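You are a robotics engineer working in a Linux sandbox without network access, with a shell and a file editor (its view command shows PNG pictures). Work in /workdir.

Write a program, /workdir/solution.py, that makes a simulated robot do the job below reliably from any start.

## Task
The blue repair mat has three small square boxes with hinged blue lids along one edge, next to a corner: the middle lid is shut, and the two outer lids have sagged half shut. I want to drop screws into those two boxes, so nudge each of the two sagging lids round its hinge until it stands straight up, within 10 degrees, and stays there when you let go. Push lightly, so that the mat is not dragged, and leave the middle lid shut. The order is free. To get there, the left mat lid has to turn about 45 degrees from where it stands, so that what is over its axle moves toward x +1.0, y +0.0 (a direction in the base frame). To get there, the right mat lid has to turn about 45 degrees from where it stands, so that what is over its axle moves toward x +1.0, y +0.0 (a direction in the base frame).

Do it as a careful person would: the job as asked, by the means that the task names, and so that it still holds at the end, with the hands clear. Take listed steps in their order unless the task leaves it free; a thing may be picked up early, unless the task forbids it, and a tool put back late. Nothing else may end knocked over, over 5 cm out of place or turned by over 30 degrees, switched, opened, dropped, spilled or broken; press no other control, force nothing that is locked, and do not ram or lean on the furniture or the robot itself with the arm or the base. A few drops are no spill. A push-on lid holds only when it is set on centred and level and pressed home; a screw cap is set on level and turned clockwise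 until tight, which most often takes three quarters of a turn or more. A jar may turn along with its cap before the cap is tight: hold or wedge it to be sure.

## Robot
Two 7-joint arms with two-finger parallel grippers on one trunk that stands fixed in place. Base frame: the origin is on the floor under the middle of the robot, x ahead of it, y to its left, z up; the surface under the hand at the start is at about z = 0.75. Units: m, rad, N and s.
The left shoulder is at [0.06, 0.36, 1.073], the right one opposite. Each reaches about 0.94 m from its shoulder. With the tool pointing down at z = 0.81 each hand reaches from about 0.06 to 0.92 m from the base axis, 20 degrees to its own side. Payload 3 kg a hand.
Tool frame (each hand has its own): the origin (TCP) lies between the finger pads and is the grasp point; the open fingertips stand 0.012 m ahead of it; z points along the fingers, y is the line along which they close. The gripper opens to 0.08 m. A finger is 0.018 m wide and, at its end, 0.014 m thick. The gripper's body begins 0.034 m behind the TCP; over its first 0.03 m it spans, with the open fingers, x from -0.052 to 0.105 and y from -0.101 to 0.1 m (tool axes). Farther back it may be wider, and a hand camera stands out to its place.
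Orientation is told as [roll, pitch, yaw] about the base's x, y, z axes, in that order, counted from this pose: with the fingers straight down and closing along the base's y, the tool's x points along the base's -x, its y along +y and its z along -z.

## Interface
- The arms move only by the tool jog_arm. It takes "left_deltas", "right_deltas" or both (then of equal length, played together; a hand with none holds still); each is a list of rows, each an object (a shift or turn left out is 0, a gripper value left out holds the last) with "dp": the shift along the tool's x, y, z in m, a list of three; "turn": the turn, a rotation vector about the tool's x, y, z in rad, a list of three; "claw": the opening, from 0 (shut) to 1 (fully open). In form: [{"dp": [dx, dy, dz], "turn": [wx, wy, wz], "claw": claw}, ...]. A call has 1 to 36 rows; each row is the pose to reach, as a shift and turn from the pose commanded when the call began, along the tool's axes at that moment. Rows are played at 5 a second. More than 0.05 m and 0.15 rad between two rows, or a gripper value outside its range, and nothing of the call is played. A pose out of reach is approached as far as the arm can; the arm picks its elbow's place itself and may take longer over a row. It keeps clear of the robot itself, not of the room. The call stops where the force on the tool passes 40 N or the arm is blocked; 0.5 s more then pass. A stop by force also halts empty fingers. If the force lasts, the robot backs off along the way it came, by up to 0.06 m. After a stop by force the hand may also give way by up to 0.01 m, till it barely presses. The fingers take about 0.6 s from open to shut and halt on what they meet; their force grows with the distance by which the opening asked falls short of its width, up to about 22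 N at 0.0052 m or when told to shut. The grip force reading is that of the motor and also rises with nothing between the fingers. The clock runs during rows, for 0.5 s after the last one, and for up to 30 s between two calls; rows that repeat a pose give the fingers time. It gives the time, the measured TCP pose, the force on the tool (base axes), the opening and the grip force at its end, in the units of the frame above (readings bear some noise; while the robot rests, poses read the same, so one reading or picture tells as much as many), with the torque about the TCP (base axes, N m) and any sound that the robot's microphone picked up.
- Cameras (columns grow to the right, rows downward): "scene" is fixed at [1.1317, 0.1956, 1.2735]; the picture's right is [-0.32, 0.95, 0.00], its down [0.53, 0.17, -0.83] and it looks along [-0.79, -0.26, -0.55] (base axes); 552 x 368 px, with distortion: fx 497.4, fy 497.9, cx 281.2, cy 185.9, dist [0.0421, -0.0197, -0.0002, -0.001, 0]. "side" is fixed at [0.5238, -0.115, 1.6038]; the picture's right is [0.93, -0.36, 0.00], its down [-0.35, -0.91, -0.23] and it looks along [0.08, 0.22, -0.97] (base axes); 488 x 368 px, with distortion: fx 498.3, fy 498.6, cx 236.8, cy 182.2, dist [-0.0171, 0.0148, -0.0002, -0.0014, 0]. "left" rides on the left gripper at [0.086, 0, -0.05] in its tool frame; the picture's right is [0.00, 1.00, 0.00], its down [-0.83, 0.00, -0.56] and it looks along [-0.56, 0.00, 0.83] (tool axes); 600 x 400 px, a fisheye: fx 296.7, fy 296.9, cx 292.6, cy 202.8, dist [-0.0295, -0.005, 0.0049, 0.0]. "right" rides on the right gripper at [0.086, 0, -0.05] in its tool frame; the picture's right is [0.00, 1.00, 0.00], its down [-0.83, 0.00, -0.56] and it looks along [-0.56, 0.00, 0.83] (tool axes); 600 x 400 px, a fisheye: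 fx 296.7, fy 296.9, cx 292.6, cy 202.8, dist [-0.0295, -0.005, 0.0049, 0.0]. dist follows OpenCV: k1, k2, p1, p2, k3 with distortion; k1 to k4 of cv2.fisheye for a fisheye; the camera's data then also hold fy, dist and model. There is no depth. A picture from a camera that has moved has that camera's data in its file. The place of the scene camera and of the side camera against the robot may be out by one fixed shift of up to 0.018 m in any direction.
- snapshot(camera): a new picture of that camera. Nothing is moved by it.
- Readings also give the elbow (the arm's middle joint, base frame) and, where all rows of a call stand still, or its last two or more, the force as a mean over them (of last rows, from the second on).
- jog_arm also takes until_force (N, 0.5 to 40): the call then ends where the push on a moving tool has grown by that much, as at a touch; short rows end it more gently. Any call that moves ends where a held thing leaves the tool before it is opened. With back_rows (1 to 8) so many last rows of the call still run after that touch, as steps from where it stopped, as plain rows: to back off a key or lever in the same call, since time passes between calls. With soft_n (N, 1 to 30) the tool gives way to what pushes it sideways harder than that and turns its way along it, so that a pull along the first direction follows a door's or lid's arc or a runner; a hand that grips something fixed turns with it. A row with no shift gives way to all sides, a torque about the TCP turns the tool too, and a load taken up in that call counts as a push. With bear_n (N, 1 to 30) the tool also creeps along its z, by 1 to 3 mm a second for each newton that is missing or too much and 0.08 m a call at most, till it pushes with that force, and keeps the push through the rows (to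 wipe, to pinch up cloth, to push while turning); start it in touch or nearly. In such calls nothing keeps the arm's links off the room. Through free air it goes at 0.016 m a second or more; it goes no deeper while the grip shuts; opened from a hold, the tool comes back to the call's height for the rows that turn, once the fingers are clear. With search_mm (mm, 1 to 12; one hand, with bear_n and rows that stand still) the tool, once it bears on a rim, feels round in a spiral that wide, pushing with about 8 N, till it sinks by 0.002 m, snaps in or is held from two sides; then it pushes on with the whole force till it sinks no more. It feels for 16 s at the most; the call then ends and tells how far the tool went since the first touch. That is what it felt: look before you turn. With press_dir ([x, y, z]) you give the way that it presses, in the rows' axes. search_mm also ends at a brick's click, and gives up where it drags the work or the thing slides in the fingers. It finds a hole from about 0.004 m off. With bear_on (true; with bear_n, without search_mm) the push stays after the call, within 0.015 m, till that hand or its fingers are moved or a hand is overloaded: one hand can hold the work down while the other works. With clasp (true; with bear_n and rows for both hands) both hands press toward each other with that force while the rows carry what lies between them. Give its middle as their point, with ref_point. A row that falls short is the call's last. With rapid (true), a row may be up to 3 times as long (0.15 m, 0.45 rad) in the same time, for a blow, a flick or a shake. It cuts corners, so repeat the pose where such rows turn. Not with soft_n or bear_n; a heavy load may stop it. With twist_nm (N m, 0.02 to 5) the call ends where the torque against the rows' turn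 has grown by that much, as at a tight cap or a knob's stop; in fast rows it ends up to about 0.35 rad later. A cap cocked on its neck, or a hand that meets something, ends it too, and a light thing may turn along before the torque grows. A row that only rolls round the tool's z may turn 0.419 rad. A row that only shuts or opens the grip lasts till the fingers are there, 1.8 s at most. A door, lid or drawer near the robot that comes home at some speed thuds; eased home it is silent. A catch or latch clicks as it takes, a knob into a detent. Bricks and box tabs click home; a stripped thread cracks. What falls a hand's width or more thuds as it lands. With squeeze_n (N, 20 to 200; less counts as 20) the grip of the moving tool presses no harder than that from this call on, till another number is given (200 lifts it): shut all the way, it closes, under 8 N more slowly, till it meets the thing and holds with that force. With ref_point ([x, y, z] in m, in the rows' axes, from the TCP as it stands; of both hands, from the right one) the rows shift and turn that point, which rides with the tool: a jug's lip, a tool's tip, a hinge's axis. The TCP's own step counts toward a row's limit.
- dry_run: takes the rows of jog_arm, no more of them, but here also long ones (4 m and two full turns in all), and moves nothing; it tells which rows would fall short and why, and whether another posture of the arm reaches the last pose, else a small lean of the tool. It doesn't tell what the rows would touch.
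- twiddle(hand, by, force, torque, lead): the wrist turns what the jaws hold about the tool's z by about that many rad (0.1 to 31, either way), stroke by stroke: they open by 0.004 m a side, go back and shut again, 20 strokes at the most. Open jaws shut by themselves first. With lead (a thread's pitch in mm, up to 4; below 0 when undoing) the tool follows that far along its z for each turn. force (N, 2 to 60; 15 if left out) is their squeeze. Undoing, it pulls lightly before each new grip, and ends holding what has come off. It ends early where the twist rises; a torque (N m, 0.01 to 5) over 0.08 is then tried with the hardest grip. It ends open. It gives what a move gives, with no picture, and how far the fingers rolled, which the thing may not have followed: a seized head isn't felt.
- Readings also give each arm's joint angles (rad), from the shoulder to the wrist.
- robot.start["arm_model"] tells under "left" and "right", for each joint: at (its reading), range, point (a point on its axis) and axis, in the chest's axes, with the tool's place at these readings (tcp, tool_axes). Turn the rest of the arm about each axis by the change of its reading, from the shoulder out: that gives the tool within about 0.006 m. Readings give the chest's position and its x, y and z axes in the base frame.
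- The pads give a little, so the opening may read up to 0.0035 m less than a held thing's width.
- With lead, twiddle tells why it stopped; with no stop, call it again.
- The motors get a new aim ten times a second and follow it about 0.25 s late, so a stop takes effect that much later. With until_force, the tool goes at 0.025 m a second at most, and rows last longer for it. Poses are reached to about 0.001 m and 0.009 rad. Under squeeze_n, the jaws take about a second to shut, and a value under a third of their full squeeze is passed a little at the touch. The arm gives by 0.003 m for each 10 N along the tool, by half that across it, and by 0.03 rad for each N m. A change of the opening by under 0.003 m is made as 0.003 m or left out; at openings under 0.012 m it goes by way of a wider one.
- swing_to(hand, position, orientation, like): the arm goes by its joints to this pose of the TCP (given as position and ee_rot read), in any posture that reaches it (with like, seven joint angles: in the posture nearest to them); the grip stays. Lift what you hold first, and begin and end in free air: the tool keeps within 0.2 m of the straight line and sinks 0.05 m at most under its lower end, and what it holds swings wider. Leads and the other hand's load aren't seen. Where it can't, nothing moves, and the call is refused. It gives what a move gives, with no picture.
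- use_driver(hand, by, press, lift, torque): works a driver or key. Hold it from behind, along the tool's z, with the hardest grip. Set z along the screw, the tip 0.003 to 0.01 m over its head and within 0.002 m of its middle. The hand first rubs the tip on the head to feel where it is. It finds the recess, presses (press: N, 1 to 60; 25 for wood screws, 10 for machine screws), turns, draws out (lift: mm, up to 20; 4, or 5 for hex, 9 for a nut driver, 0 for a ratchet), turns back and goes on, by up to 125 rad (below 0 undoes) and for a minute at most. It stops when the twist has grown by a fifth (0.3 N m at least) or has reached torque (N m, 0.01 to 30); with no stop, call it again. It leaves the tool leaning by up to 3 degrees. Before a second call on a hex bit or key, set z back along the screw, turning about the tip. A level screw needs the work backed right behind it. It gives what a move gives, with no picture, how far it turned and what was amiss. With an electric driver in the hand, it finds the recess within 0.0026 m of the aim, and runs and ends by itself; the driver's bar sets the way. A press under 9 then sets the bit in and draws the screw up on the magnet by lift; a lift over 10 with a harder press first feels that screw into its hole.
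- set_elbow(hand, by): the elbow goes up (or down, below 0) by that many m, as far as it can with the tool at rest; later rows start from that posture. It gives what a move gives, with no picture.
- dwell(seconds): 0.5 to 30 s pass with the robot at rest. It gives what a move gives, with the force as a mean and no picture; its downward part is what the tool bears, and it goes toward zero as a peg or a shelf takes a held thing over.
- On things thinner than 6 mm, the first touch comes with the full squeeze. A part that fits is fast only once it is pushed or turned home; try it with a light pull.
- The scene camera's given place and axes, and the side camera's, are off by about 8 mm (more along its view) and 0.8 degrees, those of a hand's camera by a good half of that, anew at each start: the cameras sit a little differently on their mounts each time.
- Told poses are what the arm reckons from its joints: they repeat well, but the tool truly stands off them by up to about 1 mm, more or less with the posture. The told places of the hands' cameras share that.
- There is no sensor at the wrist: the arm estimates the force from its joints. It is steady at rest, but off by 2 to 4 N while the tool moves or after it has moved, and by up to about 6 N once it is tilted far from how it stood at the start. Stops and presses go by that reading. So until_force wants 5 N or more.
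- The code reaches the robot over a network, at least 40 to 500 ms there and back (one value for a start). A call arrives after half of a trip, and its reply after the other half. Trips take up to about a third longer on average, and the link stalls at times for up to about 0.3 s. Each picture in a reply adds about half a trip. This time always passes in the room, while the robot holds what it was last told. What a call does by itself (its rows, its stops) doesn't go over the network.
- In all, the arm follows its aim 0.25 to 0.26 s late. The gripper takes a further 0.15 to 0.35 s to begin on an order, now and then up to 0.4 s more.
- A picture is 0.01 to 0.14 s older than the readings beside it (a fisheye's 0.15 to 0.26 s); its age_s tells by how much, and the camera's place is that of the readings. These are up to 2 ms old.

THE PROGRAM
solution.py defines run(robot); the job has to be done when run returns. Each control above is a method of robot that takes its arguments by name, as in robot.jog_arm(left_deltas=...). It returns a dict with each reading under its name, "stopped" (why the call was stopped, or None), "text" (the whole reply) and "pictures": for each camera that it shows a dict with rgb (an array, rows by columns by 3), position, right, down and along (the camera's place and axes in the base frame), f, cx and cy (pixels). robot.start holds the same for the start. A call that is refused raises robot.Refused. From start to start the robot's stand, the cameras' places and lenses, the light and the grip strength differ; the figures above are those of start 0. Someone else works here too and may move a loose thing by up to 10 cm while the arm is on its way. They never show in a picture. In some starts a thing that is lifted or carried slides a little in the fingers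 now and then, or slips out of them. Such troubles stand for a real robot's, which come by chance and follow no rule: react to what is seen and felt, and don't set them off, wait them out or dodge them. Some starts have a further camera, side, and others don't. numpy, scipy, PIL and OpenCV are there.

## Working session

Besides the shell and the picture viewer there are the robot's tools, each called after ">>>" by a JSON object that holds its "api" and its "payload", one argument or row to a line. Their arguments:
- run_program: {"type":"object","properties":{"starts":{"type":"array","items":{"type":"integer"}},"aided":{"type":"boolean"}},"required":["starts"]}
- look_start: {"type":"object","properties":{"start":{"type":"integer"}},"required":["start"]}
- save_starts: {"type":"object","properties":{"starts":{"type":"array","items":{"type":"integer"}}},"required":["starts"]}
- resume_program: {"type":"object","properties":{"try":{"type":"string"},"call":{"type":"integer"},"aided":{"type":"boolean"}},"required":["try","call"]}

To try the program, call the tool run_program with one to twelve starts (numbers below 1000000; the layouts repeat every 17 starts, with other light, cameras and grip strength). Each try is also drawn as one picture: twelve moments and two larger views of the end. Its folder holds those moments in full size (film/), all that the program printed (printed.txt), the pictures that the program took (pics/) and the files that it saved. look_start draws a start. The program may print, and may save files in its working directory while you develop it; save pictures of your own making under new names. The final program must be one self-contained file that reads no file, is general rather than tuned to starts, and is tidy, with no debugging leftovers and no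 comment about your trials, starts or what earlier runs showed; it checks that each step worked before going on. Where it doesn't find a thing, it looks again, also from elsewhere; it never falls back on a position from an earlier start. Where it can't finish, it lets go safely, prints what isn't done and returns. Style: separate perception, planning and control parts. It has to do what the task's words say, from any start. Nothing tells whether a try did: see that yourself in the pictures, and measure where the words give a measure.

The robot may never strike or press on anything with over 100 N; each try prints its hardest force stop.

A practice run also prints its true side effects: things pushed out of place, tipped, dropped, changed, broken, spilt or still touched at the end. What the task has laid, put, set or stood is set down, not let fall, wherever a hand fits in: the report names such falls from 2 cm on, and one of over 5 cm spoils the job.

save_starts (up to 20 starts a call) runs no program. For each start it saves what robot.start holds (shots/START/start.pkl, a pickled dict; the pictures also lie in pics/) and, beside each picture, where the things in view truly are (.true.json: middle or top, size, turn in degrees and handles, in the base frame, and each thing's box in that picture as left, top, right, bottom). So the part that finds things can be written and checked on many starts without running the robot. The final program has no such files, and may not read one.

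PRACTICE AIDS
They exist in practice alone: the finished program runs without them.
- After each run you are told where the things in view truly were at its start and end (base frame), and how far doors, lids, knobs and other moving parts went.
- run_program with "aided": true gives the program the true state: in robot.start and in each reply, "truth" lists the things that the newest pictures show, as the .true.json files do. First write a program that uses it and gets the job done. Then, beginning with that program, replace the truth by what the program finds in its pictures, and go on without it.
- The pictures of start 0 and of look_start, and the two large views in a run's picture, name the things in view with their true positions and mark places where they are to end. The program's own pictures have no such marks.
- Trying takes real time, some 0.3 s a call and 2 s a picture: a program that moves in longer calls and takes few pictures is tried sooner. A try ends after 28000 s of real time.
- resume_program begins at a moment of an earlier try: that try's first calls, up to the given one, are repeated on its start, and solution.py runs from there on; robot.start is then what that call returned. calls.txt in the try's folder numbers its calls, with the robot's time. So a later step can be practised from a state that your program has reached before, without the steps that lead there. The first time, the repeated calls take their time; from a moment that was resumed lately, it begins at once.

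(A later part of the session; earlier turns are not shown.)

>>> {"api": "run_program", "payload": {
  "starts": [0,3,6,9],
  "aided": true
}}

```text
start 0: the program ran to its end; ended at 83 s after 51 calls; force stops 0; side effects: none; picture: runs/006_start0/film.png
truly, at the start (base frame, m): left mat lid middle [0.692, 0.058, 0.776], turned to 45.0 degrees (shut 0.0, open 150.0); right mat lid middle [0.692, -0.026, 0.776], turned to 45.0 degrees (shut 0.0, open 150.0); spray button middle [0.462, 0.3, 0.992], slid to -0.0 (shut 0.0, open 0.003); spout cap middle [0.548, 0.314, 0.875], turned -90.0 degrees; contact cleaner can middle [0.462, 0.3, 0.865], turned -90.0 degrees; alcohol bottle middle [0.548, 0.314, 0.806], turned -90.0 degrees; blunt opening shim middle [0.663, -0.22, 0.754], turned -90.0 degrees; glue tube middle [0.551, -0.212, 0.766], turned 171.0 degrees; holder thumb screw middle [0.596, 0.182, 0.772], turned to 0.0 degrees (shut 0.0, open 360.0); paste jar lid middle [0.473, 0.2, 0.769], turned -90.0 degrees; stripper switch middle [0.688, 0.299, 0.801], slid to 0.0 (shut 0.0, open 0.008); holder backstop middle [0.596, 0.182, 0.76], slid to 0.0 (shut 0.0, open 0.02); solder paste jar middle [0.473, 0.2, 0.76], turned -90.0 degrees; stained wipe middle [0.508, 0.171, 0.754], its own corners [[0.513, 0.139, 0.75], [0.507, 0.132, 0.751], [0.5, 0.139, 0.752], [0.5, 0.148, 0.753]], 31% lying open; sprung holder jaw middle [0.642, 0.172, 0.762], slid to -0.0 (shut 0.0, open 0.024); precision screwdriver middle [0.57, -0.397, 0.757], turned 81.0 degrees
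truly, at the end (base frame, m): left mat lid middle [0.709, 0.058, 0.783], turned to 90.0 degrees (shut 0.0, open 150.0); right mat lid middle [0.71, -0.026, 0.783], turned to 91.7 degrees (shut 0.0, open 150.0); spray button middle [0.462, 0.3, 0.992], slid to -0.0 (shut 0.0, open 0.003); metal opening pick middle [0.635, 0.005, 0.755], turned -90.0 degrees; middle mat lid middle [0.685, 0.016, 0.759], turned to -0.0 degrees (shut 0.0, open 150.0); dispensing tip middle [0.643, 0.051, 0.756], turned -144.0 degrees; tweezers arm middle [0.577, 0.048, 0.759], turned to -0.0 degrees (shut 0.0, open 3.0); steel tweezers middle [0.569, 0.051, 0.756], turned -25.0 degrees; glue cap middle [0.533, 0.039, 0.757], turned -175.0 degrees; yellow spudger middle [0.69, -0.097, 0.757], turned -90.0 degrees; plastic pry card middle [0.684, -0.097, 0.753], turned -90.0 degrees; rubber band middle [0.526, 0.076, 0.755]; opened phone middle [0.534, -0.075, 0.757], turned -83.0 degrees; sprung holder jaw middle [0.642, 0.172, 0.762], slid to -0.0 (shut 0.0, open 0.024); holder thumb screw middle [0.596, 0.182, 0.772], turned to 0.0 degrees (shut 0.0, open 360.0); silicone repair mat middle [0.56, -0.131, 0.754], turned -90.0 degrees
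truly, parts that move: left mat lid turns from 0 (shut) to 150 (open) degrees: 45 at the start, 44.8 to 113 on the way, 90 at the end; right mat lid turns from 0 (shut) to 150 (open) degrees: 45 at the start, 45 to 105 on the way, 91.7 at the end; spray button slides from 0 (shut) to 3 (open) mm: -0 at the start, -0 to -0 on the way, -0 at the end; holder thumb screw turns from 0 (shut) to 360 (open) degrees: 0 at the start, 0 to 0 on the way, 0 at the end; stripper switch slides from 0 (shut) to 8 (open) mm: 0 at the start, 0 to 0 on the way, 0 at the end; holder backstop slides from 0 (shut) to 20 (open) mm: 0 at the start, 0 to 0 on the way, 0 at the end; sprung holder jaw slides from 0 (shut) to 24 (open) mm: -0 at the start, -0 to -0 on the way, -0 at the end; screwdriver swivel cap turns from 0 (shut) to 360 (open) degrees: 0 at the start, 0 to 0 on the way, 0 at the end
FAULT over
FIT cal=1 origin [0.7093 0.0145 0.7609] yaw -0.25 angles [45.4 45.5] true [45.0, 45.0] err mm [ 0.3 -1.5  1.9]
  jog 4 [0.6544, -0.0274, 0.7831] [0.3, -2.8, -3.5] None 20.7
  jog 22 [0.7068, -0.0269, 0.806] [-1.2, -0.6, -4.8] None 26.1
FIT cal=0 origin [0.7094 0.0146 0.7608] yaw -0.20 angles [105.2  45.7] true [105.0, 44.8] err mm [ 0.4 -1.4  1.8]
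  jog 4 [0.7558, -0.0277, 0.8036] [-0.2, -0.4, -0.8] None 37.8
  jog 13 [0.7207, -0.0274, 0.8091] [-0.2, 1.5, -2.6] None 41.3
FIT cal=0 origin [0.7092 0.0147 0.761 ] yaw -0.10 angles [91.9 45.4] true [91.7, 44.8] err mm [ 0.2 -1.3  2. ]
  jog 4 [0.6609, 0.0566, 0.7828] [-0.1, -1.5, -1.4] None 53.5
  jog 22 [0.7127, 0.0571, 0.8067] [0.9, -1.4, -0.9] None 58.8
FIT cal=0 origin [0.7096 0.0147 0.7609] yaw -0.14 angles [ 92.1 113.6] true [91.7, 113.0] err mm [ 0.6 -1.3  1.9]
  jog 4 [0.7606, 0.0574, 0.7998] [0.2, 0.5, -2.9] None 70.7
  jog 15 [0.7192, 0.0566, 0.8094] [2.8, 1.8, -3.2] None 74.6
FIT cal=0 origin [0.7093 0.0147 0.7608] yaw -0.17 angles [92.3 90.3] true [91.7, 90.0] err mm [ 0.3 -1.3  1.8]
Done: the right lid stands at 92.3 degrees.
Done: the left lid stands at 90.3 degrees.

start 3: the program ran to its end; ended at 100 s after 51 calls; force stops 0; side effects: none; picture: runs/006_start3/film.png
truly, at the start (base frame, m): left mat lid middle [0.692, 0.059, 0.776], turned to 45.0 degrees (shut 0.0, open 150.0); right mat lid middle [0.692, -0.026, 0.776], turned to 45.0 degrees (shut 0.0, open 150.0); spray button middle [0.462, 0.3, 0.992], slid to -0.0 (shut 0.0, open 0.003); spout cap middle [0.548, 0.314, 0.875], turned -90.0 degrees; contact cleaner can middle [0.462, 0.3, 0.865], turned -90.0 degrees; alcohol bottle middle [0.548, 0.315, 0.806], turned -90.0 degrees; paste jar lid middle [0.473, 0.2, 0.769], turned -90.0 degrees; solder paste jar middle [0.473, 0.2, 0.76], turned -90.0 degrees; holder thumb screw middle [0.596, 0.182, 0.772], turned to 0.0 degrees (shut 0.0, open 360.0); stained wipe middle [0.508, 0.171, 0.754], its own corners [[0.513, 0.139, 0.75], [0.507, 0.132, 0.751], [0.5, 0.14, 0.752], [0.5, 0.149, 0.753]], 31%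 lying open; holder backstop middle [0.596, 0.182, 0.76], slid to 0.0 (shut 0.0, open 0.02); glue tube middle [0.551, -0.212, 0.766], turned 171.0 degrees; stripper switch middle [0.688, 0.299, 0.801], slid to 0.0 (shut 0.0, open 0.008); sensor ribbon middle [0.494, -0.127, 0.758]; silicone repair mat middle [0.56, -0.13, 0.754], turned -90.0 degrees; sprung holder jaw middle [0.642, 0.172, 0.762], slid to -0.0 (shut 0.0, open 0.024)
truly, at the end (base frame, m): left mat lid middle [0.709, 0.058, 0.783], turned to 89.0 degrees (shut 0.0, open 150.0); right mat lid middle [0.708, -0.026, 0.783], turned to 87.4 degrees (shut 0.0, open 150.0); spray button middle [0.462, 0.3, 0.992], slid to -0.0 (shut 0.0, open 0.003); metal opening pick middle [0.635, 0.005, 0.755], turned -90.0 degrees; middle mat lid middle [0.685, 0.016, 0.759], turned to -0.0 degrees (shut 0.0, open 150.0); dispensing tip middle [0.643, 0.051, 0.756], turned -144.0 degrees; tweezers arm middle [0.577, 0.048, 0.759], turned to -0.0 degrees (shut 0.0, open 3.0); steel tweezers middle [0.569, 0.052, 0.756], turned -25.0 degrees; glue cap middle [0.532, 0.039, 0.757], turned -175.0 degrees; yellow spudger middle [0.69, -0.097, 0.757], turned -90.0 degrees; plastic pry card middle [0.684, -0.097, 0.753], turned -90.0 degrees; rubber band middle [0.526, 0.076, 0.755]; opened phone middle [0.534, -0.075, 0.757], turned -83.0 degrees; sprung holder jaw middle [0.642, 0.172, 0.762], slid to -0.0 (shut 0.0, open 0.024); holder thumb screw middle [0.596, 0.182, 0.772], turned to 0.0 degrees (shut 0.0, open 360.0); circuit board holder middle [0.639, 0.175, 0.76], turned -102.0 degrees
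truly, parts that move: left mat lid turns from 0 (shut) to 150 (open) degrees: 45 at the start, 44.8 to 89 on the way, 89 at the end; right mat lid turns from 0 (shut) to 150 (open) degrees: 45 at the start, 45 to 87.4 on the way, 87.4 at the end; spray button slides from 0 (shut) to 3 (open) mm: -0 at the start, -0 to -0 on the way, -0 at the end; holder thumb screw turns from 0 (shut) to 360 (open) degrees: 0 at the start, 0 to 0 on the way, 0 at the end; holder backstop slides from 0 (shut) to 20 (open) mm: 0 at the start, 0 to 0 on the way, 0 at the end; stripper switch slides from 0 (shut) to 8 (open) mm: 0 at the start, 0 to 0 on the way, 0 at the end; sprung holder jaw slides from 0 (shut) to 24 (open) mm: -0 at the start, -0 to -0 on the way, -0 at the end; screwdriver swivel cap turns from 0 (shut) to 360 (open) degrees: 0 at the start, 0 to 0 on the way, 0 at the end
FAULT under
FIT cal=1 origin [0.7095 0.0147 0.7593] yaw 0.26 angles [45.6 45.3] true [45.0, 45.0] err mm [ 0.5 -1.8  0.3]
  jog 4 [0.6366, -0.0273, 0.782] [-0.5, -1.8, -1.1] None 25.2
  jog 22 [0.6887, -0.0273, 0.8039] [0.7, -2.9, 1.5] None 30.8
FIT cal=0 origin [0.7095 0.0145 0.7593] yaw 0.22 angles [78.7 45.2] true [78.1, 44.9] err mm [ 0.5 -2.   0.3]
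  jog 4 [0.6659, -0.028, 0.8005] [0.7, -3.3, 2.8] None 45.8
  jog 11 [0.6952, -0.0278, 0.8041] [-2.3, -0.3, 0.0] None 49.2
FIT cal=0 origin [0.709  0.0145 0.7595] yaw 0.37 angles [87.9 45. ] true [87.4, 44.8] err mm [ 0.  -2.   0.5]
  jog 4 [0.6351, 0.0564, 0.7817] [-1.3, -2.1, -1.3] None 64.7
  jog 22 [0.687, 0.0567, 0.8043] [-4.6, -3.2, -1.9] None 70.3
FIT cal=0 origin [0.7093 0.0147 0.7595] yaw 0.39 angles [88.  76.8] true [87.4, 75.8] err mm [ 0.3 -1.3  0.5]
  jog 4 [0.6654, 0.0569, 0.7998] [-0.3, -0.6, 2.2] None 85.0
  jog 12 [0.6964, 0.0563, 0.8051] [-2.6, -2.2, -0.4] None 88.6
FIT cal=0 origin [0.7089 0.0145 0.7596] yaw 0.31 angles [88.  89.2] true [87.4, 89.0] err mm [-0.1 -1.5  0.6]
Done: the right lid stands at 88.0 degrees.
Done: the left lid stands at 89.2 degrees.

start 6: the program ran to its end; ended at 88 s after 51 calls; force stops 0; side effects: none; picture: runs/006_start6/film.png
truly, at the start (base frame, m): left mat lid middle [0.692, 0.058, 0.776], turned to 45.0 degrees (shut 0.0, open 150.0); right mat lid middle [0.692, -0.026, 0.776], turned to 45.0 degrees (shut 0.0, open 150.0); spout cap middle [0.548, 0.314, 0.875], turned -90.0 degrees; contact cleaner can middle [0.462, 0.3, 0.865], turned -90.0 degrees; alcohol bottle middle [0.548, 0.314, 0.806], turned -90.0 degrees; paste jar lid middle [0.473, 0.2, 0.769], turned -90.0 degrees; holder thumb screw middle [0.596, 0.182, 0.772], turned to 0.0 degrees (shut 0.0, open 360.0); solder paste jar middle [0.473, 0.2, 0.76], turned -90.0 degrees; holder backstop middle [0.596, 0.182, 0.76], slid to 0.0 (shut 0.0, open 0.02); stained wipe middle [0.508, 0.171, 0.754], its own corners [[0.513, 0.139, 0.75], [0.507, 0.132, 0.751], [0.5, 0.139, 0.752], [0.5, 0.148, 0.753]], 31% lying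 open; stripper switch middle [0.688, 0.299, 0.801], slid to 0.0 (shut 0.0, open 0.008); sprung holder jaw middle [0.642, 0.172, 0.762], slid to -0.0 (shut 0.0, open 0.024); glue tube middle [0.551, -0.212, 0.766], turned 171.0 degrees; circuit board holder middle [0.639, 0.175, 0.76], turned -102.0 degrees; sensor ribbon middle [0.494, -0.127, 0.758]; silicone repair mat middle [0.56, -0.131, 0.754], turned -90.0 degrees
truly, at the end (base frame, m): left mat lid middle [0.708, 0.058, 0.783], turned to 87.2 degrees (shut 0.0, open 150.0); right mat lid middle [0.709, -0.026, 0.783], turned to 89.3 degrees (shut 0.0, open 150.0); spray button middle [0.462, 0.3, 0.992], slid to -0.0 (shut 0.0, open 0.003); metal opening pick middle [0.635, 0.005, 0.755], turned -90.0 degrees; middle mat lid middle [0.685, 0.016, 0.759], turned to -0.0 degrees (shut 0.0, open 150.0); dispensing tip middle [0.643, 0.051, 0.756], turned -144.0 degrees; tweezers arm middle [0.577, 0.048, 0.759], turned to -0.0 degrees (shut 0.0, open 3.0); steel tweezers middle [0.569, 0.051, 0.756], turned -25.0 degrees; glue cap middle [0.533, 0.039, 0.757], turned -175.0 degrees; yellow spudger middle [0.69, -0.097, 0.757], turned -90.0 degrees; plastic pry card middle [0.684, -0.097, 0.753], turned -90.0 degrees; rubber band middle [0.526, 0.076, 0.755]; opened phone middle [0.534, -0.075, 0.757], turned -83.0 degrees; sprung holder jaw middle [0.642, 0.172, 0.762], slid to -0.0 (shut 0.0, open 0.024); holder thumb screw middle [0.596, 0.182, 0.772], turned to 0.0 degrees (shut 0.0, open 360.0); circuit board holder middle [0.639, 0.175, 0.76], turned -102.0 degrees
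truly, parts that move: left mat lid turns from 0 (shut) to 150 (open) degrees: 45 at the start, 44.9 to 87.2 on the way, 87.2 at the end; right mat lid turns from 0 (shut) to 150 (open) degrees: 45 at the start, 45 to 89.3 on the way, 89.3 at the end; holder thumb screw turns from 0 (shut) to 360 (open) degrees: 0 at the start, 0 to 0 on the way, 0 at the end; holder backstop slides from 0 (shut) to 20 (open) mm: 0 at the start, 0 to 0 on the way, 0 at the end; stripper switch slides from 0 (shut) to 8 (open) mm: 0 at the start, 0 to 0 on the way, 0 at the end; sprung holder jaw slides from 0 (shut) to 24 (open) mm: -0 at the start, -0 to -0 on the way, -0 at the end; screwdriver swivel cap turns from 0 (shut) to 360 (open) degrees: 0 at the start, 0 to 0 on the way, 0 at the end; tweezers arm turns from 0 (shut) to 3 (open) degrees: -0 at the start, -0 to -0 on the way, -0 at the end
FAULT stale
FIT cal=1 origin [0.7092 0.0153 0.7591] yaw -0.28 angles [45.7 45.8] true [45.0, 45.0] err mm [ 0.2 -0.7  0.1]
FIT cal=1 origin [0.7091 0.0153 0.7588] yaw -0.22 angles [45.9 46.1] true [45.0, 45.0] err mm [ 0.1 -0.7 -0.2]
  jog 4 [0.6455, -0.0271, 0.782] [0.7, 0.0, 0.6] None 38.3
  jog 22 [0.6964, -0.0264, 0.8034] [1.0, 0.1, -0.8] None 43.8
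FIT cal=0 origin [0.7095 0.0154 0.7589] yaw -0.26 angles [89.8 45.7] true [89.3, 44.9] err mm [ 0.5 -0.6 -0.1]
FIT cal=1 origin [0.708  0.0159 0.7594] yaw -0.11 angles [90.  46.1] true [89.3, 44.9] err mm [-1.  -0.1  0.4]
  jog 4 [0.6442, 0.0585, 0.7819] [0.6, 0.4, 0.4] None 72.5
  jog 22 [0.6953, 0.0579, 0.8049] [1.6, 1.4, 0.0] None 78.0
FIT cal=0 origin [0.7087 0.016  0.759 ] yaw -0.24 angles [90.2 88.2] true [89.3, 87.2] err mm [-0.3 -0.  -0. ]
Done: the right lid stands at 90.2 degrees.
Done: the left lid stands at 88.2 degrees.

start 9: the program ran to its end; ended at 61 s after 34 calls; force stops 0; side effects: none; picture: runs/006_start9/film.png
truly, at the start (base frame, m): left mat lid middle [0.692, 0.058, 0.776], turned to 45.0 degrees (shut 0.0, open 150.0); right mat lid middle [0.692, -0.026, 0.776], turned to 45.0 degrees (shut 0.0, open 150.0); spray button middle [0.462, 0.3, 0.992], slid to -0.0 (shut 0.0, open 0.003); contact cleaner can middle [0.462, 0.3, 0.865], turned -90.0 degrees; spout cap middle [0.548, 0.314, 0.875], turned -90.0 degrees; glue tube middle [0.551, -0.212, 0.766], turned 171.0 degrees; precision screwdriver middle [0.57, -0.397, 0.757], turned 81.0 degrees; screwdriver swivel cap middle [0.505, -0.386, 0.759], turned to 0.0 degrees (shut 0.0, open 360.0); blunt opening shim middle [0.663, -0.22, 0.754], turned -90.0 degrees; alcohol bottle middle [0.548, 0.314, 0.806], turned -90.0 degrees; paste jar lid middle [0.473, 0.2, 0.769], turned -90.0 degrees; silicone repair mat middle [0.56, -0.131, 0.754], turned -90.0 degrees; sensor ribbon middle [0.494, -0.127, 0.758]; solder paste jar middle [0.473, 0.2, 0.76], turned -90.0 degrees; stained wipe middle [0.508, 0.171, 0.754], its own corners [[0.513, 0.139,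 0.75], [0.507, 0.132, 0.751], [0.5, 0.139, 0.752], [0.5, 0.148, 0.753]], 31% lying open; opened phone middle [0.534, -0.075, 0.757], turned -83.0 degrees
truly, at the end (base frame, m): left mat lid middle [0.709, 0.058, 0.783], turned to 90.3 degrees (shut 0.0, open 150.0); right mat lid middle [0.709, -0.026, 0.783], turned to 91.1 degrees (shut 0.0, open 150.0); spray button middle [0.462, 0.3, 0.992], slid to -0.0 (shut 0.0, open 0.003); middle mat lid middle [0.685, 0.016, 0.759], turned to -0.0 degrees (shut 0.0, open 150.0); metal opening pick middle [0.635, 0.005, 0.755], turned -90.0 degrees; dispensing tip middle [0.643, 0.051, 0.756], turned -144.0 degrees; tweezers arm middle [0.577, 0.048, 0.759], turned to -0.0 degrees (shut 0.0, open 3.0); steel tweezers middle [0.569, 0.051, 0.756], turned -25.0 degrees; glue cap middle [0.533, 0.039, 0.757], turned -175.0 degrees; yellow spudger middle [0.69, -0.097, 0.757], turned -90.0 degrees; plastic pry card middle [0.684, -0.097, 0.753], turned -90.0 degrees; rubber band middle [0.526, 0.076, 0.755]; opened phone middle [0.534, -0.075, 0.757], turned -83.0 degrees; sprung holder jaw middle [0.642, 0.172, 0.762], slid to -0.0 (shut 0.0, open 0.024); holder thumb screw middle [0.596, 0.182, 0.772], turned to 0.0 degrees (shut 0.0, open 360.0); circuit board holder middle [0.639, 0.175, 0.76], turned -102.0 degrees
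truly, parts that move: left mat lid turns from 0 (shut) to 150 (open) degrees: 45 at the start, 44.9 to 90.3 on the way, 90.3 at the end; right mat lid turns from 0 (shut) to 150 (open) degrees: 45 at the start, 45 to 91.1 on the way, 91.1 at the end; spray button slides from 0 (shut) to 3 (open) mm: -0 at the start, -0 to -0 on the way, -0 at the end; screwdriver swivel cap turns from 0 (shut) to 360 (open) degrees: 0 at the start, 0 to 0 on the way, 0 at the end; temperature dial turns from 0 (shut) to 240 (open) degrees: 0 at the start, 0 to 0 on the way, 0 at the end; heating plate switch slides from 0 (shut) to 10 (open) mm: 0 at the start, 0 to 0 on the way, 0 at the end; stripper switch slides from 0 (shut) to 8 (open) mm: 0 at the start, 0 to 0 on the way, 0 at the end; tweezers arm turns from 0 (shut) to 3 (open) degrees: -0 at the start, -0 to -0 on the way, -0 at the end
FAULT blind
FIT cal=1 origin [0.71   0.0165 0.76  ] yaw -0.04 angles [45.8 45.8] true [45.0, 45.0] err mm [1.  0.5 1. ]
  jog 4 [0.646, -0.0253, 0.7827] [-1.0, 2.3, -0.9] None 27.3
  jog 22 [0.6971, -0.0258, 0.8051] [-0.1, 1.3, -1.6] None 32.7
FIT cal=0 origin [0.7103 0.017  0.7599] yaw 0.11 angles [91.4 45.5] true [91.1, 44.9] err mm [1.3 1.  0.9]
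  jog 4 [0.6456, 0.0589, 0.782] [-0.5, 2.7, -0.2] None 46.0
  jog 22 [0.6965, 0.0595, 0.8053] [-1.5, 2.5, -0.7] None 51.4
FIT cal=0 origin [0.7103 0.0168 0.7598] yaw 0.04 angles [91.3 90.7] true [91.1, 90.3] err mm [1.3 0.8 0.8]
Done: the right lid stands at 91.3 degrees.
Done: the left lid stands at 90.7 degrees.
```

```bash
cd /workdir && cat dev/main.py
```

```text
"""Stand the two sagging lids of the blue repair mat upright.

The mat is found by its colour. A hand camera then looks at the lids from the
robot's side, where they stand out against the bench, and a model of the mat's
corner is fitted to that outline. The shut fingers carry each lid round its
hinge; after every stroke the lid is let go and its angle is measured again.

Mat frame: origin on the hinge of the middle lid, x out over the hinged edge,
y along the hinges toward the corner, z up. A lid's angle is 0 when it is shut.
"""
from dataclasses import dataclass, field, replace

import cv2
import numpy as np
from scipy import ndimage
from scipy.optimize import least_squares
from scipy.spatial.transform import Rotation

# The things, in metres.
BENCH_Z = 0.75
MAT_DEPTH, MAT_WIDTH = 0.300, 0.461
HINGE_HEIGHT = 0.009
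CORNER_Y = 0.0834
LID_Y = {"right": -0.0421, "left": 0.0421}
LID_WIDTH, LID_THICKNESS = 0.0404, 0.003
PLATE_LENGTH, LID_LENGTH, TAB_WIDTH = 0.0459, 0.0509, 0.0155
UPRIGHT = np.radians(90)

# The hands, in their tool frames.
HANDS = ("right", "left")
TOOL_DOWN = np.diag([-1.0, 1.0, -1.0])
CAMERA_IN_TOOL = np.array([0.086, 0.0, -0.05])
FINGER_REACH, FINGER_HALF_WIDTH = 0.012, 0.009


def turn(axis, angle):
    return Rotation.from_euler(axis, angle).as_matrix()


# --------------------------------------------------------------- perception

BLUENESS = 0.33
FISHEYE_RIM = 1.0           # rad off the axis; the picture is black beyond it
FINGER_SLOPE = 0.25         # the fingers may hide what is seen lower than this
MIN_POINTS = 8
POSE_SPREAD = np.array([0.02, 0.02, 0.004, 0.1])
MOUNT_SPREAD = np.array([0.004] * 3 + [0.006] * 3)
PIXEL_NOISE = 4.0           # per outline point; neighbours err together


@dataclass(frozen=True)
class Scene:
    """The mat's frame, the lids' angles and the hand camera's mounting error."""
    origin: np.ndarray
    yaw: float
    angles: dict = field(default_factory=dict)
    mount: np.ndarray = field(default_factory=lambda: np.zeros(6))

    def to_base(self, points):
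        return np.asarray(points) @ turn("z", self.yaw).T + self.origin

    def to_mat(self, points):
        return (np.asarray(points) - self.origin) @ turn("z", self.yaw)


class Picture:
    """A picture with its camera, reduced to what has the blue of the mat."""

    def __init__(self, data):
        self.position = np.array(data["position"], float)
        self.axes = np.array([data["right"], data["down"], data["along"]], float).T
        self.focal = np.array([data["f"], data.get("fy", data["f"])])
        self.centre = np.array([data["cx"], data["cy"]])
        self.dist = np.array(data.get("dist", np.zeros(5)), float)
        self.fisheye = data.get("model") == "fisheye"
        rgb = cv2.GaussianBlur(np.asarray(data["rgb"], np.float32), (0, 0), 0.7)
        red, green, blue = cv2.split(rgb)
        self.blue = ((blue - red) / (blue + red + 12) > BLUENESS) & (blue > 0.9 * green)
        solid = cv2.morphologyEx(self.blue.astype(np.uint8), cv2.MORPH_CLOSE, np.ones((3, 3)))
        solid = ndimage.binary_fill_holes(solid)
        self.outline_map = np.where(solid, 0.5 - ndimage.distance_transform_edt(solid),
                                    ndimage.distance_transform_edt(~solid) - 0.5)

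    def project(self, points, mount):
        """Pixels of base-frame points, and which of them lie in the usable field."""
        local = (points - self.position) @ self.axes - mount[:3]
        local = local @ Rotation.from_rotvec(mount[3:]).as_matrix()
        radius = np.maximum(np.hypot(local[:, 0], local[:, 1]), 1e-9)
        off_axis = np.arctan2(radius, local[:, 2])
        if self.fisheye:
            seen = (off_axis < FISHEYE_RIM) & (local[:, 1] < FINGER_SLOPE * local[:, 2])
            ideal, terms = off_axis, self.dist[:4]
        else:
            seen = off_axis < np.pi / 4
            ideal, terms = np.tan(np.minimum(off_axis, np.pi / 4)), self.dist[[0, 1, 4]]
        bent = ideal * np.polyval([*terms[::-1], 1.0], ideal ** 2)
        pixels = local[:, :2] * (bent / radius)[:, None] * self.focal + self.centre
        inside = (pixels >= 2) & (pixels <= np.array(self.blue.shape[::-1]) - 3)
        return pixels, seen & inside.all(axis=1)

    def votes(self, points, mount):
        """For each point: 1 where it shows blue, -1 where not, 0 out of view."""
        pixels, seen = self.project(points, mount)
        columns, rows = np.rint(pixels[seen]).astype(int).T
        votes = np.zeros(len(points))
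        votes[seen] = np.where(self.blue[rows, columns], 1.0, -1.0)
        return votes

    def off_outline(self, points, mount):
        """Signed distance in pixels from each point to the outline of the blue."""
        pixels, _ = self.project(points, mount)
        return ndimage.map_coordinates(self.outline_map, pixels[:, ::-1].T, order=1, mode="nearest")


def find_mat(pictures):
    """Roughly place the mat's rectangle on the blue of the bench, or give None."""
    cell, half = 0.004, 200
    middle = np.array([0.55, 0.0])
    cells = np.moveaxis(np.mgrid[-half:half + 1, -half:half + 1], 0, -1).reshape(-1, 2)
    points = np.column_stack([middle + cell * cells, np.full(len(cells), BENCH_Z + 0.006)])
    votes = np.array([picture.votes(points, np.zeros(6)) for picture in pictures])
    # An arm may hide the mat from one camera, so blue counts for more than its absence.
    votes = np.where(votes.max(axis=0) > 0, 1.0, 0.25 * votes.min(axis=0))
    votes = votes.reshape(2 * half + 1, -1).astype(np.float32)
    window = (round(MAT_WIDTH / cell) | 1, round(MAT_DEPTH / cell) | 1)
    fits = []
    for yaw in np.radians(np.arange(-45, 45.1, 1.5)):
        warp = cv2.getRotationMatrix2D((half, half), -np.degrees(yaw), 1.0)
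        turned = cv2.warpAffine(votes, warp, votes.shape)
        cover = cv2.blur(turned, window, borderType=cv2.BORDER_CONSTANT)
        fits.append((cover.max(), yaw, np.unravel_index(cover.argmax(), cover.shape)))
    cover, yaw, index = max(fits)
    if cover < 0.12:
        return None
    hinge = cell * (np.array(index) - half) + [MAT_DEPTH / 2, MAT_WIDTH / 2 - CORNER_Y]
    return Scene(turn("z", yaw) @ [*hinge, 0] + [*middle, BENCH_Z + HINGE_HEIGHT], yaw)


def polyline(*corners, spacing=0.002):
    """Evenly spread points along straight pieces."""
    return np.vstack([np.linspace(a, b, round(np.linalg.norm(np.subtract(b, a)) / spacing) + 1)[1:]
                      for a, b in zip(corners, corners[1:])])


def half_lid_outline(side):
    """One half of a lid's free edge as (distance from the hinge, offset along it)."""
    plate, tab = side * LID_WIDTH / 2, side * TAB_WIDTH / 2
    return polyline((0, plate), (PLATE_LENGTH, plate), (PLATE_LENGTH, tab),
                    (0.25 * PLATE_LENGTH + 0.75 * LID_LENGTH, 0.6 * tab), (LID_LENGTH, 0))


LID_OUTLINE = np.vstack([half_lid_outline(-1), half_lid_outline(1)])
LID_FACE = np.array([(r, v) for r in np.arange(0.001, PLATE_LENGTH, 0.0015)
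                     for v in np.linspace(-0.4, 0.4, 9) * LID_WIDTH])
# The middle lid's hinge is part of the outline only as long as that lid is down.
MAT_EDGES = {
    "hinged edge": polyline((0, -0.16, -0.0018), (0, -0.07, -0.0018)),
    "middle lid": polyline((0, -0.018, 0.0005), (0, 0.016, 0.0005)),
    "side edge": polyline((-0.11, CORNER_Y, -0.005), (-0.03, CORNER_Y, -0.005)),
}


def on_lid(shape, lid, angle):
    """Mat-frame places of points given in the plane of a lid."""
    reach, offset = shape.T
    return np.column_stack([-reach * np.cos(angle), LID_Y[lid] + offset, reach * np.sin(angle)])


def over_bench(points, eye):
    """Which mat-frame points have the bench behind them rather than the mat."""
    stretch = eye[2] / np.maximum(eye[2] - points[:, 2], 1e-6)
    return eye[0] + stretch * (points[:, 0] - eye[0]) > 0.005


def search_angle(scene, lid, pictures):
    """The angle at which a lid best explains the blue beyond the mat's edge, or None."""
    def support(angle):
        points, total = on_lid(LID_FACE, lid, angle), 0.0
        for picture in pictures:
            eye = scene.to_mat(picture.position)
            facing = -(eye[0] * np.sin(angle) + eye[2] * np.cos(angle)) / np.linalg.norm(eye)
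            votes = picture.votes(scene.to_base(points), scene.mount) * over_bench(points, eye)
            total += max(facing, 0.0) * votes.mean()
        return total

    best, angle = max((support(angle), angle) for angle in np.radians(np.arange(20, 151, 2)))
    return angle if best > 0.03 else None


def outline_parts(scene):
    """The model's outline, part by part, in the mat frame."""
    lids = {lid: on_lid(LID_OUTLINE, lid, angle) for lid, angle in scene.angles.items()}
    return {**MAT_EDGES, **lids}


def visible_outline(scene, picture):
    """For each part, which of its points this picture should show against the bench."""
    eye, visible = scene.to_mat(picture.position), {}
    for name, points in outline_parts(scene).items():
        seen = picture.project(scene.to_base(points), scene.mount)[1]
        visible[name] = seen & over_bench(points, eye) if name in LID_Y else seen
    return visible


def misfits(scene, picture, visible):
    """For each part, how many pixels its visible points lie off the pictured outline."""
    return {name: picture.off_outline(scene.to_base(points[visible[name]]), scene.mount)
            for name, points in outline_parts(scene).items()}


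def agrees(scene, picture, tolerance=3.0):
    """Whether the picture shows the mat and its lids where the scene has them."""
    parts = misfits(scene, picture, visible_outline(scene, picture))
    shares = [np.mean(np.abs(part) < tolerance) for part in parts.values() if len(part) >= MIN_POINTS]
    return len(shares) >= 2 and min(shares) > 0.55


def refine(guess, pictures, scales, calibrate):
    """Fit the outline to the pictures, discounting misfits beyond each scale in turn."""
    lids = list(guess.angles)

    def varied(z):
        pose = z[:4] * POSE_SPREAD
        angles = {lid: guess.angles[lid] + 0.3 * step for lid, step in zip(lids, z[4:])}
        mount = z[-6:] * MOUNT_SPREAD if calibrate else guess.mount
        return Scene(guess.origin + pose[:3], guess.yaw + pose[3], angles, mount)

    def residuals(z, visible, scale):
        scene = varied(z)
        errors = np.concatenate([part for picture, shown in zip(pictures, visible)
                                 for part in misfits(scene, picture, shown).values()])
        softened = np.sign(errors) * scale * np.sqrt(np.log1p((errors / scale) ** 2))
        return np.concatenate([softened / PIXEL_NOISE, z])

    z = np.zeros(4 + len(lids) + 6 * calibrate)
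    for scale in scales:
        visible = [visible_outline(varied(z), picture) for picture in pictures]
        z = least_squares(residuals, z, args=(visible, scale), method="lm", max_nfev=15 * len(z)).x
    return varied(z)


def fit_scene(guess, pictures, calibrate=False):
    """Measure the mat and both lids in close pictures; None if they do not bear it out.

    Calibrating the camera's mount needs pictures from differently turned hands.
    """
    placed = refine(replace(guess, angles={}), pictures, (10, 3), calibrate)
    angles = {lid: search_angle(placed, lid, pictures) for lid in LID_Y}
    if None in angles.values():
        return None
    start = replace(placed, origin=np.append(placed.origin[:2], guess.origin[2]), angles=angles)
    scene = refine(start, pictures, (6, 2, 1), calibrate)
    return scene if all(agrees(scene, picture) for picture in pictures) else None


# ----------------------------------------------------------------- planning

# Camera place in the mat frame, then the hand's forward lean and yaw in degrees.
OVERVIEW = ((-0.19, -0.03, 0.32), 0, 0)
LOW_VIEW = ((-0.17, 0.0, 0.09), 25, 0)
STEEP_VIEW = ((-0.08, 0.0, 0.14), 0, 0)
SLANT_VIEWS = (((-0.08, -0.07, 0.14), 0, 40), ((-0.13, 0.06, 0.12), 20, -30))
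CHECK_VIEWS = (STEEP_VIEW, LOW_VIEW)
LOOKOUTS = ((0.45, 0.2), (0.62, 0.1), (0.55, 0.45))     # ahead, and to the hand's own side
TRAVEL_Z = BENCH_Z + 0.38
PARKING_Y = 0.42

GOOD_ENOUGH = np.radians(3.5)
TOLERANCE = np.radians(10)
LEAN = np.radians(10)       # keeps the lid's edge from wedging against the fingers
OVERLAP = 0.016             # how far the fingertips reach down past the lid's edge
LOWEST_TIP = 0.011
HOVER_TIP = 0.075
STAND_OFF = 0.012
RUN_UP = np.radians(12)
ARC_STEP = np.radians(3)
MAX_BIAS = 0.010


@dataclass(frozen=True)
class Stroke:
    """Tool poses for one nudge; way is 1 to open the lid farther, -1 to bring it back."""
    way: int
    hover: tuple
    entry: tuple
    arc: list
    back_off: np.ndarray


def tool_axes(yaw, lean):
    return turn("z", yaw) @ turn("y", -lean) @ TOOL_DOWN


def view_pose(scene, view, lift=0.0):
    """The tool pose that gives the hand camera this view of the lids."""
    eye, lean, yaw = view
    axes = tool_axes(scene.yaw + np.radians(yaw), np.radians(lean))
    return scene.to_base(eye) + [0, 0, lift] - axes @ CAMERA_IN_TOOL, axes


def choose_hands(scene):
    """The working hand, which is the one on the mat's side, and the idle one."""
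    mat_is_left = scene and scene.to_base([-MAT_DEPTH / 2, CORNER_Y - MAT_WIDTH / 2, 0])[1] > 0
    return HANDS[::-1] if mat_is_left else HANDS


def side_of(hand):
    return 1 if hand == "left" else -1


def lookout_pose(hand, ahead, aside):
    return np.array([ahead, side_of(hand) * aside, TRAVEL_Z]), TOOL_DOWN


def parking_path(hand, pose):
    """Straight up over everything on the bench, then out to the hand's own side."""
    (x, y, z), axes = pose
    high = max(z, TRAVEL_Z)
    aside = side_of(hand) * max(side_of(hand) * y, PARKING_Y)
    return [(np.array([x, y, high]), axes), (np.array([x, aside, high]), axes)]


def fingertip_at(angle, way):
    """Mat-frame x and z of the fingertips' leading edge when they touch a lid at this angle."""
    edge_x, edge_z = -LID_LENGTH * np.cos(angle), LID_LENGTH * np.sin(angle)
    z = max(edge_z - OVERLAP, LOWEST_TIP)
    by_flank = edge_x + (edge_z - z) * np.tan(LEAN)
    by_tip = -z / np.tan(angle)
    return way * (min(way * by_flank, way * by_tip) - LID_THICKNESS / 2), z


def plan_stroke(scene, lid, bias):
    """Follow the arc of the lid's edge, so that the fingers need not slide on it."""
    angle = scene.angles[lid]
    way = 1 if angle < UPRIGHT else -1
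    axes = tool_axes(scene.yaw, LEAN)
    tip_from_tcp = axes @ [-way * FINGER_HALF_WIDTH, 0, FINGER_REACH]

    def pose(x, z):
        return scene.to_base([x + bias[way], LID_Y[lid], z]) - tip_from_tcp, axes

    first = angle - way * RUN_UP
    count = int(np.ceil(abs(UPRIGHT - first) / ARC_STEP)) + 1
    tips = [fingertip_at(a, way) for a in np.linspace(first, UPRIGHT, count)]
    entry_x, entry_z = tips[0][0] - way * STAND_OFF, tips[0][1]
    return Stroke(way, pose(entry_x, HOVER_TIP), pose(entry_x, entry_z), [pose(*tip) for tip in tips],
                  turn("z", scene.yaw) @ [-way * STAND_OFF, 0, 0])


def corrected_bias(bias, way, reached):
    """Shift later strokes by as much as the last one fell short of upright."""
    shortfall = fingertip_at(UPRIGHT, way)[0] - fingertip_at(reached, way)[0]
    return {**bias, way: float(np.clip(bias[way] + shortfall, -MAX_BIAS, MAX_BIAS))}


# ------------------------------------------------------------------ control

ROW_SHIFT, ROW_TURN, MAX_ROWS = 0.035, 0.12, 36
ARRIVED = 0.005
SHUT = 0.006
LIGHT_TOUCH = 7.0           # N
CLEAR_Z = BENCH_Z + 0.22
SURVEY_TRIES = 4
STROKES_PER_LID = 6


class Unfinished(Exception):
    """The job cannot go on."""


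class Hand:
    """One arm, moved through poses given as (position, tool axes) in the base frame."""

    def __init__(self, robot, name):
        self.robot, self.name, self.reading = robot, name, robot.start

    @property
    def pose(self):
        axes = Rotation.from_euler("xyz", self.reading[f"{self.name}_ee_rot"]).as_matrix() @ TOOL_DOWN
        return np.array(self.reading[f"{self.name}_position"], float), axes

    @property
    def is_shut(self):
        return self.reading[f"{self.name}_width"] < SHUT

    def move(self, *poses, claw=None, **options):
        """Go through the poses and settle; True if the last one was reached unhindered."""
        steps = [self.pose]
        for position, axes in poses:
            here, here_axes = steps[-1]
            shift, spin = position - here, Rotation.from_matrix(here_axes.T @ axes).as_rotvec()
            count = int(max(np.linalg.norm(shift) / ROW_SHIFT, np.linalg.norm(spin) / ROW_TURN)) + 1
            steps += [(here + part * shift, here_axes @ Rotation.from_rotvec(part * spin).as_matrix())
                      for part in np.arange(1, count + 1) / count]
        steps = steps[1:] + [steps[-1]] * 2
        for first in range(0, len(steps), MAX_ROWS):
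            rows = [self._row(step, claw) for step in steps[first:first + MAX_ROWS]]
            self.reading = self.robot.jog_arm(**{f"{self.name}_deltas": rows}, **options)
            if self.reading["stopped"]:
                return False
        return np.linalg.norm(self.pose[0] - steps[-1][0]) < ARRIVED

    def _row(self, step, claw):
        here, axes = self.pose
        row = {"dp": (axes.T @ (step[0] - here)).tolist(),
               "turn": Rotation.from_matrix(axes.T @ step[1]).as_rotvec().tolist()}
        return row if claw is None else {**row, "claw": claw}

    def travel(self, pose, claw=None):
        """Move through free air; False if the pose is out of reach."""
        arrived = self.move(pose, claw=claw)
        if self.reading["stopped"]:
            raise Unfinished(f"the {self.name} hand was held up: {self.reading['stopped']}")
        return arrived

    def rise_to(self, z):
        position, axes = self.pose
        if position[2] < z - ARRIVED and not self.travel((np.append(position[:2], z), axes)):
            raise Unfinished(f"the {self.name} hand could not rise clear")


class Job:
    """Look, nudge, let go and look again until both lids stand."""

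    def __init__(self, robot):
        self.robot = robot
        self.fixed_cameras = [name for name in robot.start["pictures"] if name not in HANDS]
        self.scene = find_mat([Picture(data) for data in robot.start["pictures"].values()])
        self.hand, self.idle = (Hand(robot, name) for name in choose_hands(self.scene))
        self.bias = {1: 0.0, -1: 0.0}

    def work(self):
        for pose in parking_path(self.idle.name, self.idle.pose):
            if not self.idle.travel(pose):
                raise Unfinished("the other hand could not make room")
        self.survey()
        strokes = dict.fromkeys(LID_Y, 0)
        while due := [lid for lid, angle in self.scene.angles.items()
                      if abs(angle - UPRIGHT) > GOOD_ENOUGH and strokes[lid] < STROKES_PER_LID]:
            strokes[due[0]] += 1
            self.nudge(due[0])

    def picture(self, camera):
        return Picture(self.robot.snapshot(camera=camera)["pictures"][camera])

    def look_from(self, pose):
        self.hand.travel(pose, claw=0.0)
        return self.picture(self.hand.name)

    def search_mat(self):
        """Look for the mat with the fixed cameras, then from several places over the bench."""
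        self.hand.rise_to(TRAVEL_Z)
        pictures = [self.picture(camera) for camera in self.fixed_cameras]
        for lookout in LOOKOUTS:
            pictures.append(self.look_from(lookout_pose(self.hand.name, *lookout)))
            if found := find_mat(pictures):
                return found
        raise Unfinished("the blue mat was not found")

    def survey(self):
        """Measure the mat, the lids and the camera's mount afresh."""
        rough = self.scene
        for attempt in range(SURVEY_TRIES):
            rough = find_mat([self.look_from(view_pose(rough or self.search_mat(), OVERVIEW))])
            if rough is None:
                continue
            views = (STEEP_VIEW, SLANT_VIEWS[attempt % 2], LOW_VIEW)
            pictures = [self.look_from(view_pose(rough, view, 0.005 * attempt)) for view in views]
            if scene := fit_scene(rough, pictures, calibrate=True):
                self.scene = scene
                return
        raise Unfinished("the lids could not be made out")

    def nudge(self, lid):
        """One stroke on a lid, then a measurement with the fingers off it."""
        before = self.scene
        stroke = plan_stroke(before, lid, self.bias)
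        if not (self.hand.travel(stroke.hover, claw=0.0) and self.hand.is_shut):
            print(f"The shut fingers did not get over the {lid} lid.")
            return
        if not agrees(before, self.picture(self.hand.name)):
            self.survey()
            return
        self.scene = replace(before, angles={k: a for k, a in before.angles.items() if k != lid})
        whole = self.push(stroke)
        after = fit_scene(before, [self.look_from(view_pose(before, view)) for view in CHECK_VIEWS])
        if after is None or np.linalg.norm(after.origin - before.origin) > ARRIVED:
            self.survey()
            return
        self.scene = after
        if whole:
            self.bias = corrected_bias(self.bias, stroke.way, after.angles[lid])

    def push(self, stroke):
        """Play a stroke lightly and let go; False if it was cut short."""
        try:
            return (self.hand.move(stroke.entry, until_force=LIGHT_TOUCH)
                    and self.hand.move(*stroke.arc, until_force=LIGHT_TOUCH))
        finally:
            position, axes = self.hand.pose
            self.hand.travel((position + stroke.back_off, axes))
            self.hand.rise_to(stroke.hover[0][2])

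    def withdraw(self):
        self.hand.rise_to(CLEAR_Z)

    def report(self):
        angles = self.scene.angles if self.scene else {}
        for lid in LID_Y:
            if lid in angles:
                verdict = "Done" if abs(angles[lid] - UPRIGHT) < TOLERANCE else "Not done"
                print(f"{verdict}: the {lid} lid stands at {np.degrees(angles[lid]):.1f} degrees.")
            else:
                print(f"Not done: the {lid} lid has not been seen standing upright.")


def run(robot):
    job = Job(robot)
    for step in (job.work, job.withdraw):
        try:
            step()
        except (Unfinished, robot.Refused) as reason:
            print(f"Stopped: {reason}.")
    job.report()
```

```bash
cd /workdir && ls . dev runs && cat dev/offline.py && cat dev/hooks.py
```

```text
.:
dev
pics
runs
shots
solution.py
start0

dev:
calib.py
common.py
faults.py
hooks.py
main.py
mont.py
offline.py

runs:
002_start0
003_start3
003_start5
003_start7
005_start26
005_start29
005_start3
005_start33
006_start0
006_start3
006_start6
006_start9
import sys,pickle,json,glob,time,numpy as np
sys.path.insert(0,'/workdir')
import solution as S
np.set_printoptions(precision=1,suppress=True)
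if 'coarse' in sys.argv:
  for s in range(37):
    d=pickle.load(open(f'shots/{s}/start.pkl','rb'))
    th={}
    for f in glob.glob(f'shots/{s}/pics/*.true.json'):
        for t in json.load(open(f))['things']: th[t['name']]=t
    m=(np.array(th['left mat lid']['pivot'])+th['right mat lid']['pivot'])/2
    P={k:S.Picture(v) for k,v in d['pictures'].items()};o=[]
    for ks in (list(P),['scene','left','right'],['scene'],['right']):
        t=time.time();r=S.find_mat([P[k] for k in ks])
        o.append(str(None if r is None else np.r_[(r.origin-m)[:2]*1000,np.degrees(r.yaw)]).ljust(22))
    print(s,*o,round(time.time()-t,2))
if 'fine' in sys.argv:
  for d in sorted(glob.glob('runs/003_*')):
    V={}
    for tag,r,last in pickle.load(open(d+'/log.pkl','rb')):
        T={t['name']:t for t in r['truth']}
        if tag=='push': continue
        V.setdefault(tag,[]).append((S.Picture(r['pictures']['right']),[T['right mat lid']['now'],T['left mat lid']['now']]))
        m=(np.array(T['left mat lid']['pivot'])+T['right mat lid']['pivot'])/2
    def show(tag,r,a=None):
        if r is None: print(d,tag,None);return
        print(d,tag,(r.origin-m)*1000,round(np.degrees(r.yaw),2),np.degrees(list(r.angles.values()))-(a if a else 0),r.mount*1000,round(time.time()-t,2))
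    t=time.time();r=S.find_mat([V['high'][0][0]]);show('rough',r)
    for ks in ([('steep',0),('lowR',0),('low',0)],[('steep',2),('steepR',0),('low',1)],[('steep',2),('steepL',0),('low',1)],[('steep',2),('steepR',0),('steepL',0),('low',1)]):
        t=time.time();f=S.fit_scene(r,[V[k][i][0] for k,i in ks],True);show(str([k for k,_ in ks]),f,V[ks[0][0]][ks[0][1]][1])
        if f and ks[0][1]==0:
            t=time.time();show('  remeasure',S.fit_scene(f,[V['steep'][2][0],V['low'][1][0]]),V['low'][1][1])


# ---- development hooks
import pickle
_run=run
def run(robot):
    log=[];last={}
    class Spy:
        Refused=robot.Refused;start=robot.start
        def jog_arm(s,**k):
            d=robot.jog_arm(**k);h='right' if 'right_deltas' in k else 'left'
            if 'until_force' in k or d['stopped']: print('  jog',len(k[h+'_deltas']),d[h+'_position'],d[h+'_ft_force'],d['stopped'],d['time_s'])
            return d
        def snapshot(s,**k):
            d=robot.snapshot(**k);log.append(d)
            last.update({t['name']:t for t in d.get('truth',[]) or []});return d
    g=globals();fs=g['fit_scene']
    def fit(guess,pics,calibrate=False):
        r=fs(guess,pics,calibrate)
        if r is None: print('FIT None');return r
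        o='FIT cal=%d origin %s yaw %.2f angles %s'%(calibrate,r.origin.round(4),np.degrees(r.yaw),np.degrees(list(r.angles.values())).round(1))
        if last:
            m=(np.array(last['left mat lid']['pivot'])+last['right mat lid']['pivot'])/2
            o+=' true %s err mm %s'%([last[n+' mat lid']['now'] for n in LID_Y],((r.origin-m)*1000).round(1))
        print(o);return r
    g['fit_scene']=fit
    if 'TWEAK' in g: g['TWEAK'](g,robot)
    try: _run(Spy())
    finally: g['fit_scene']=fs;pickle.dump(log,open('log.pkl','wb'))
```

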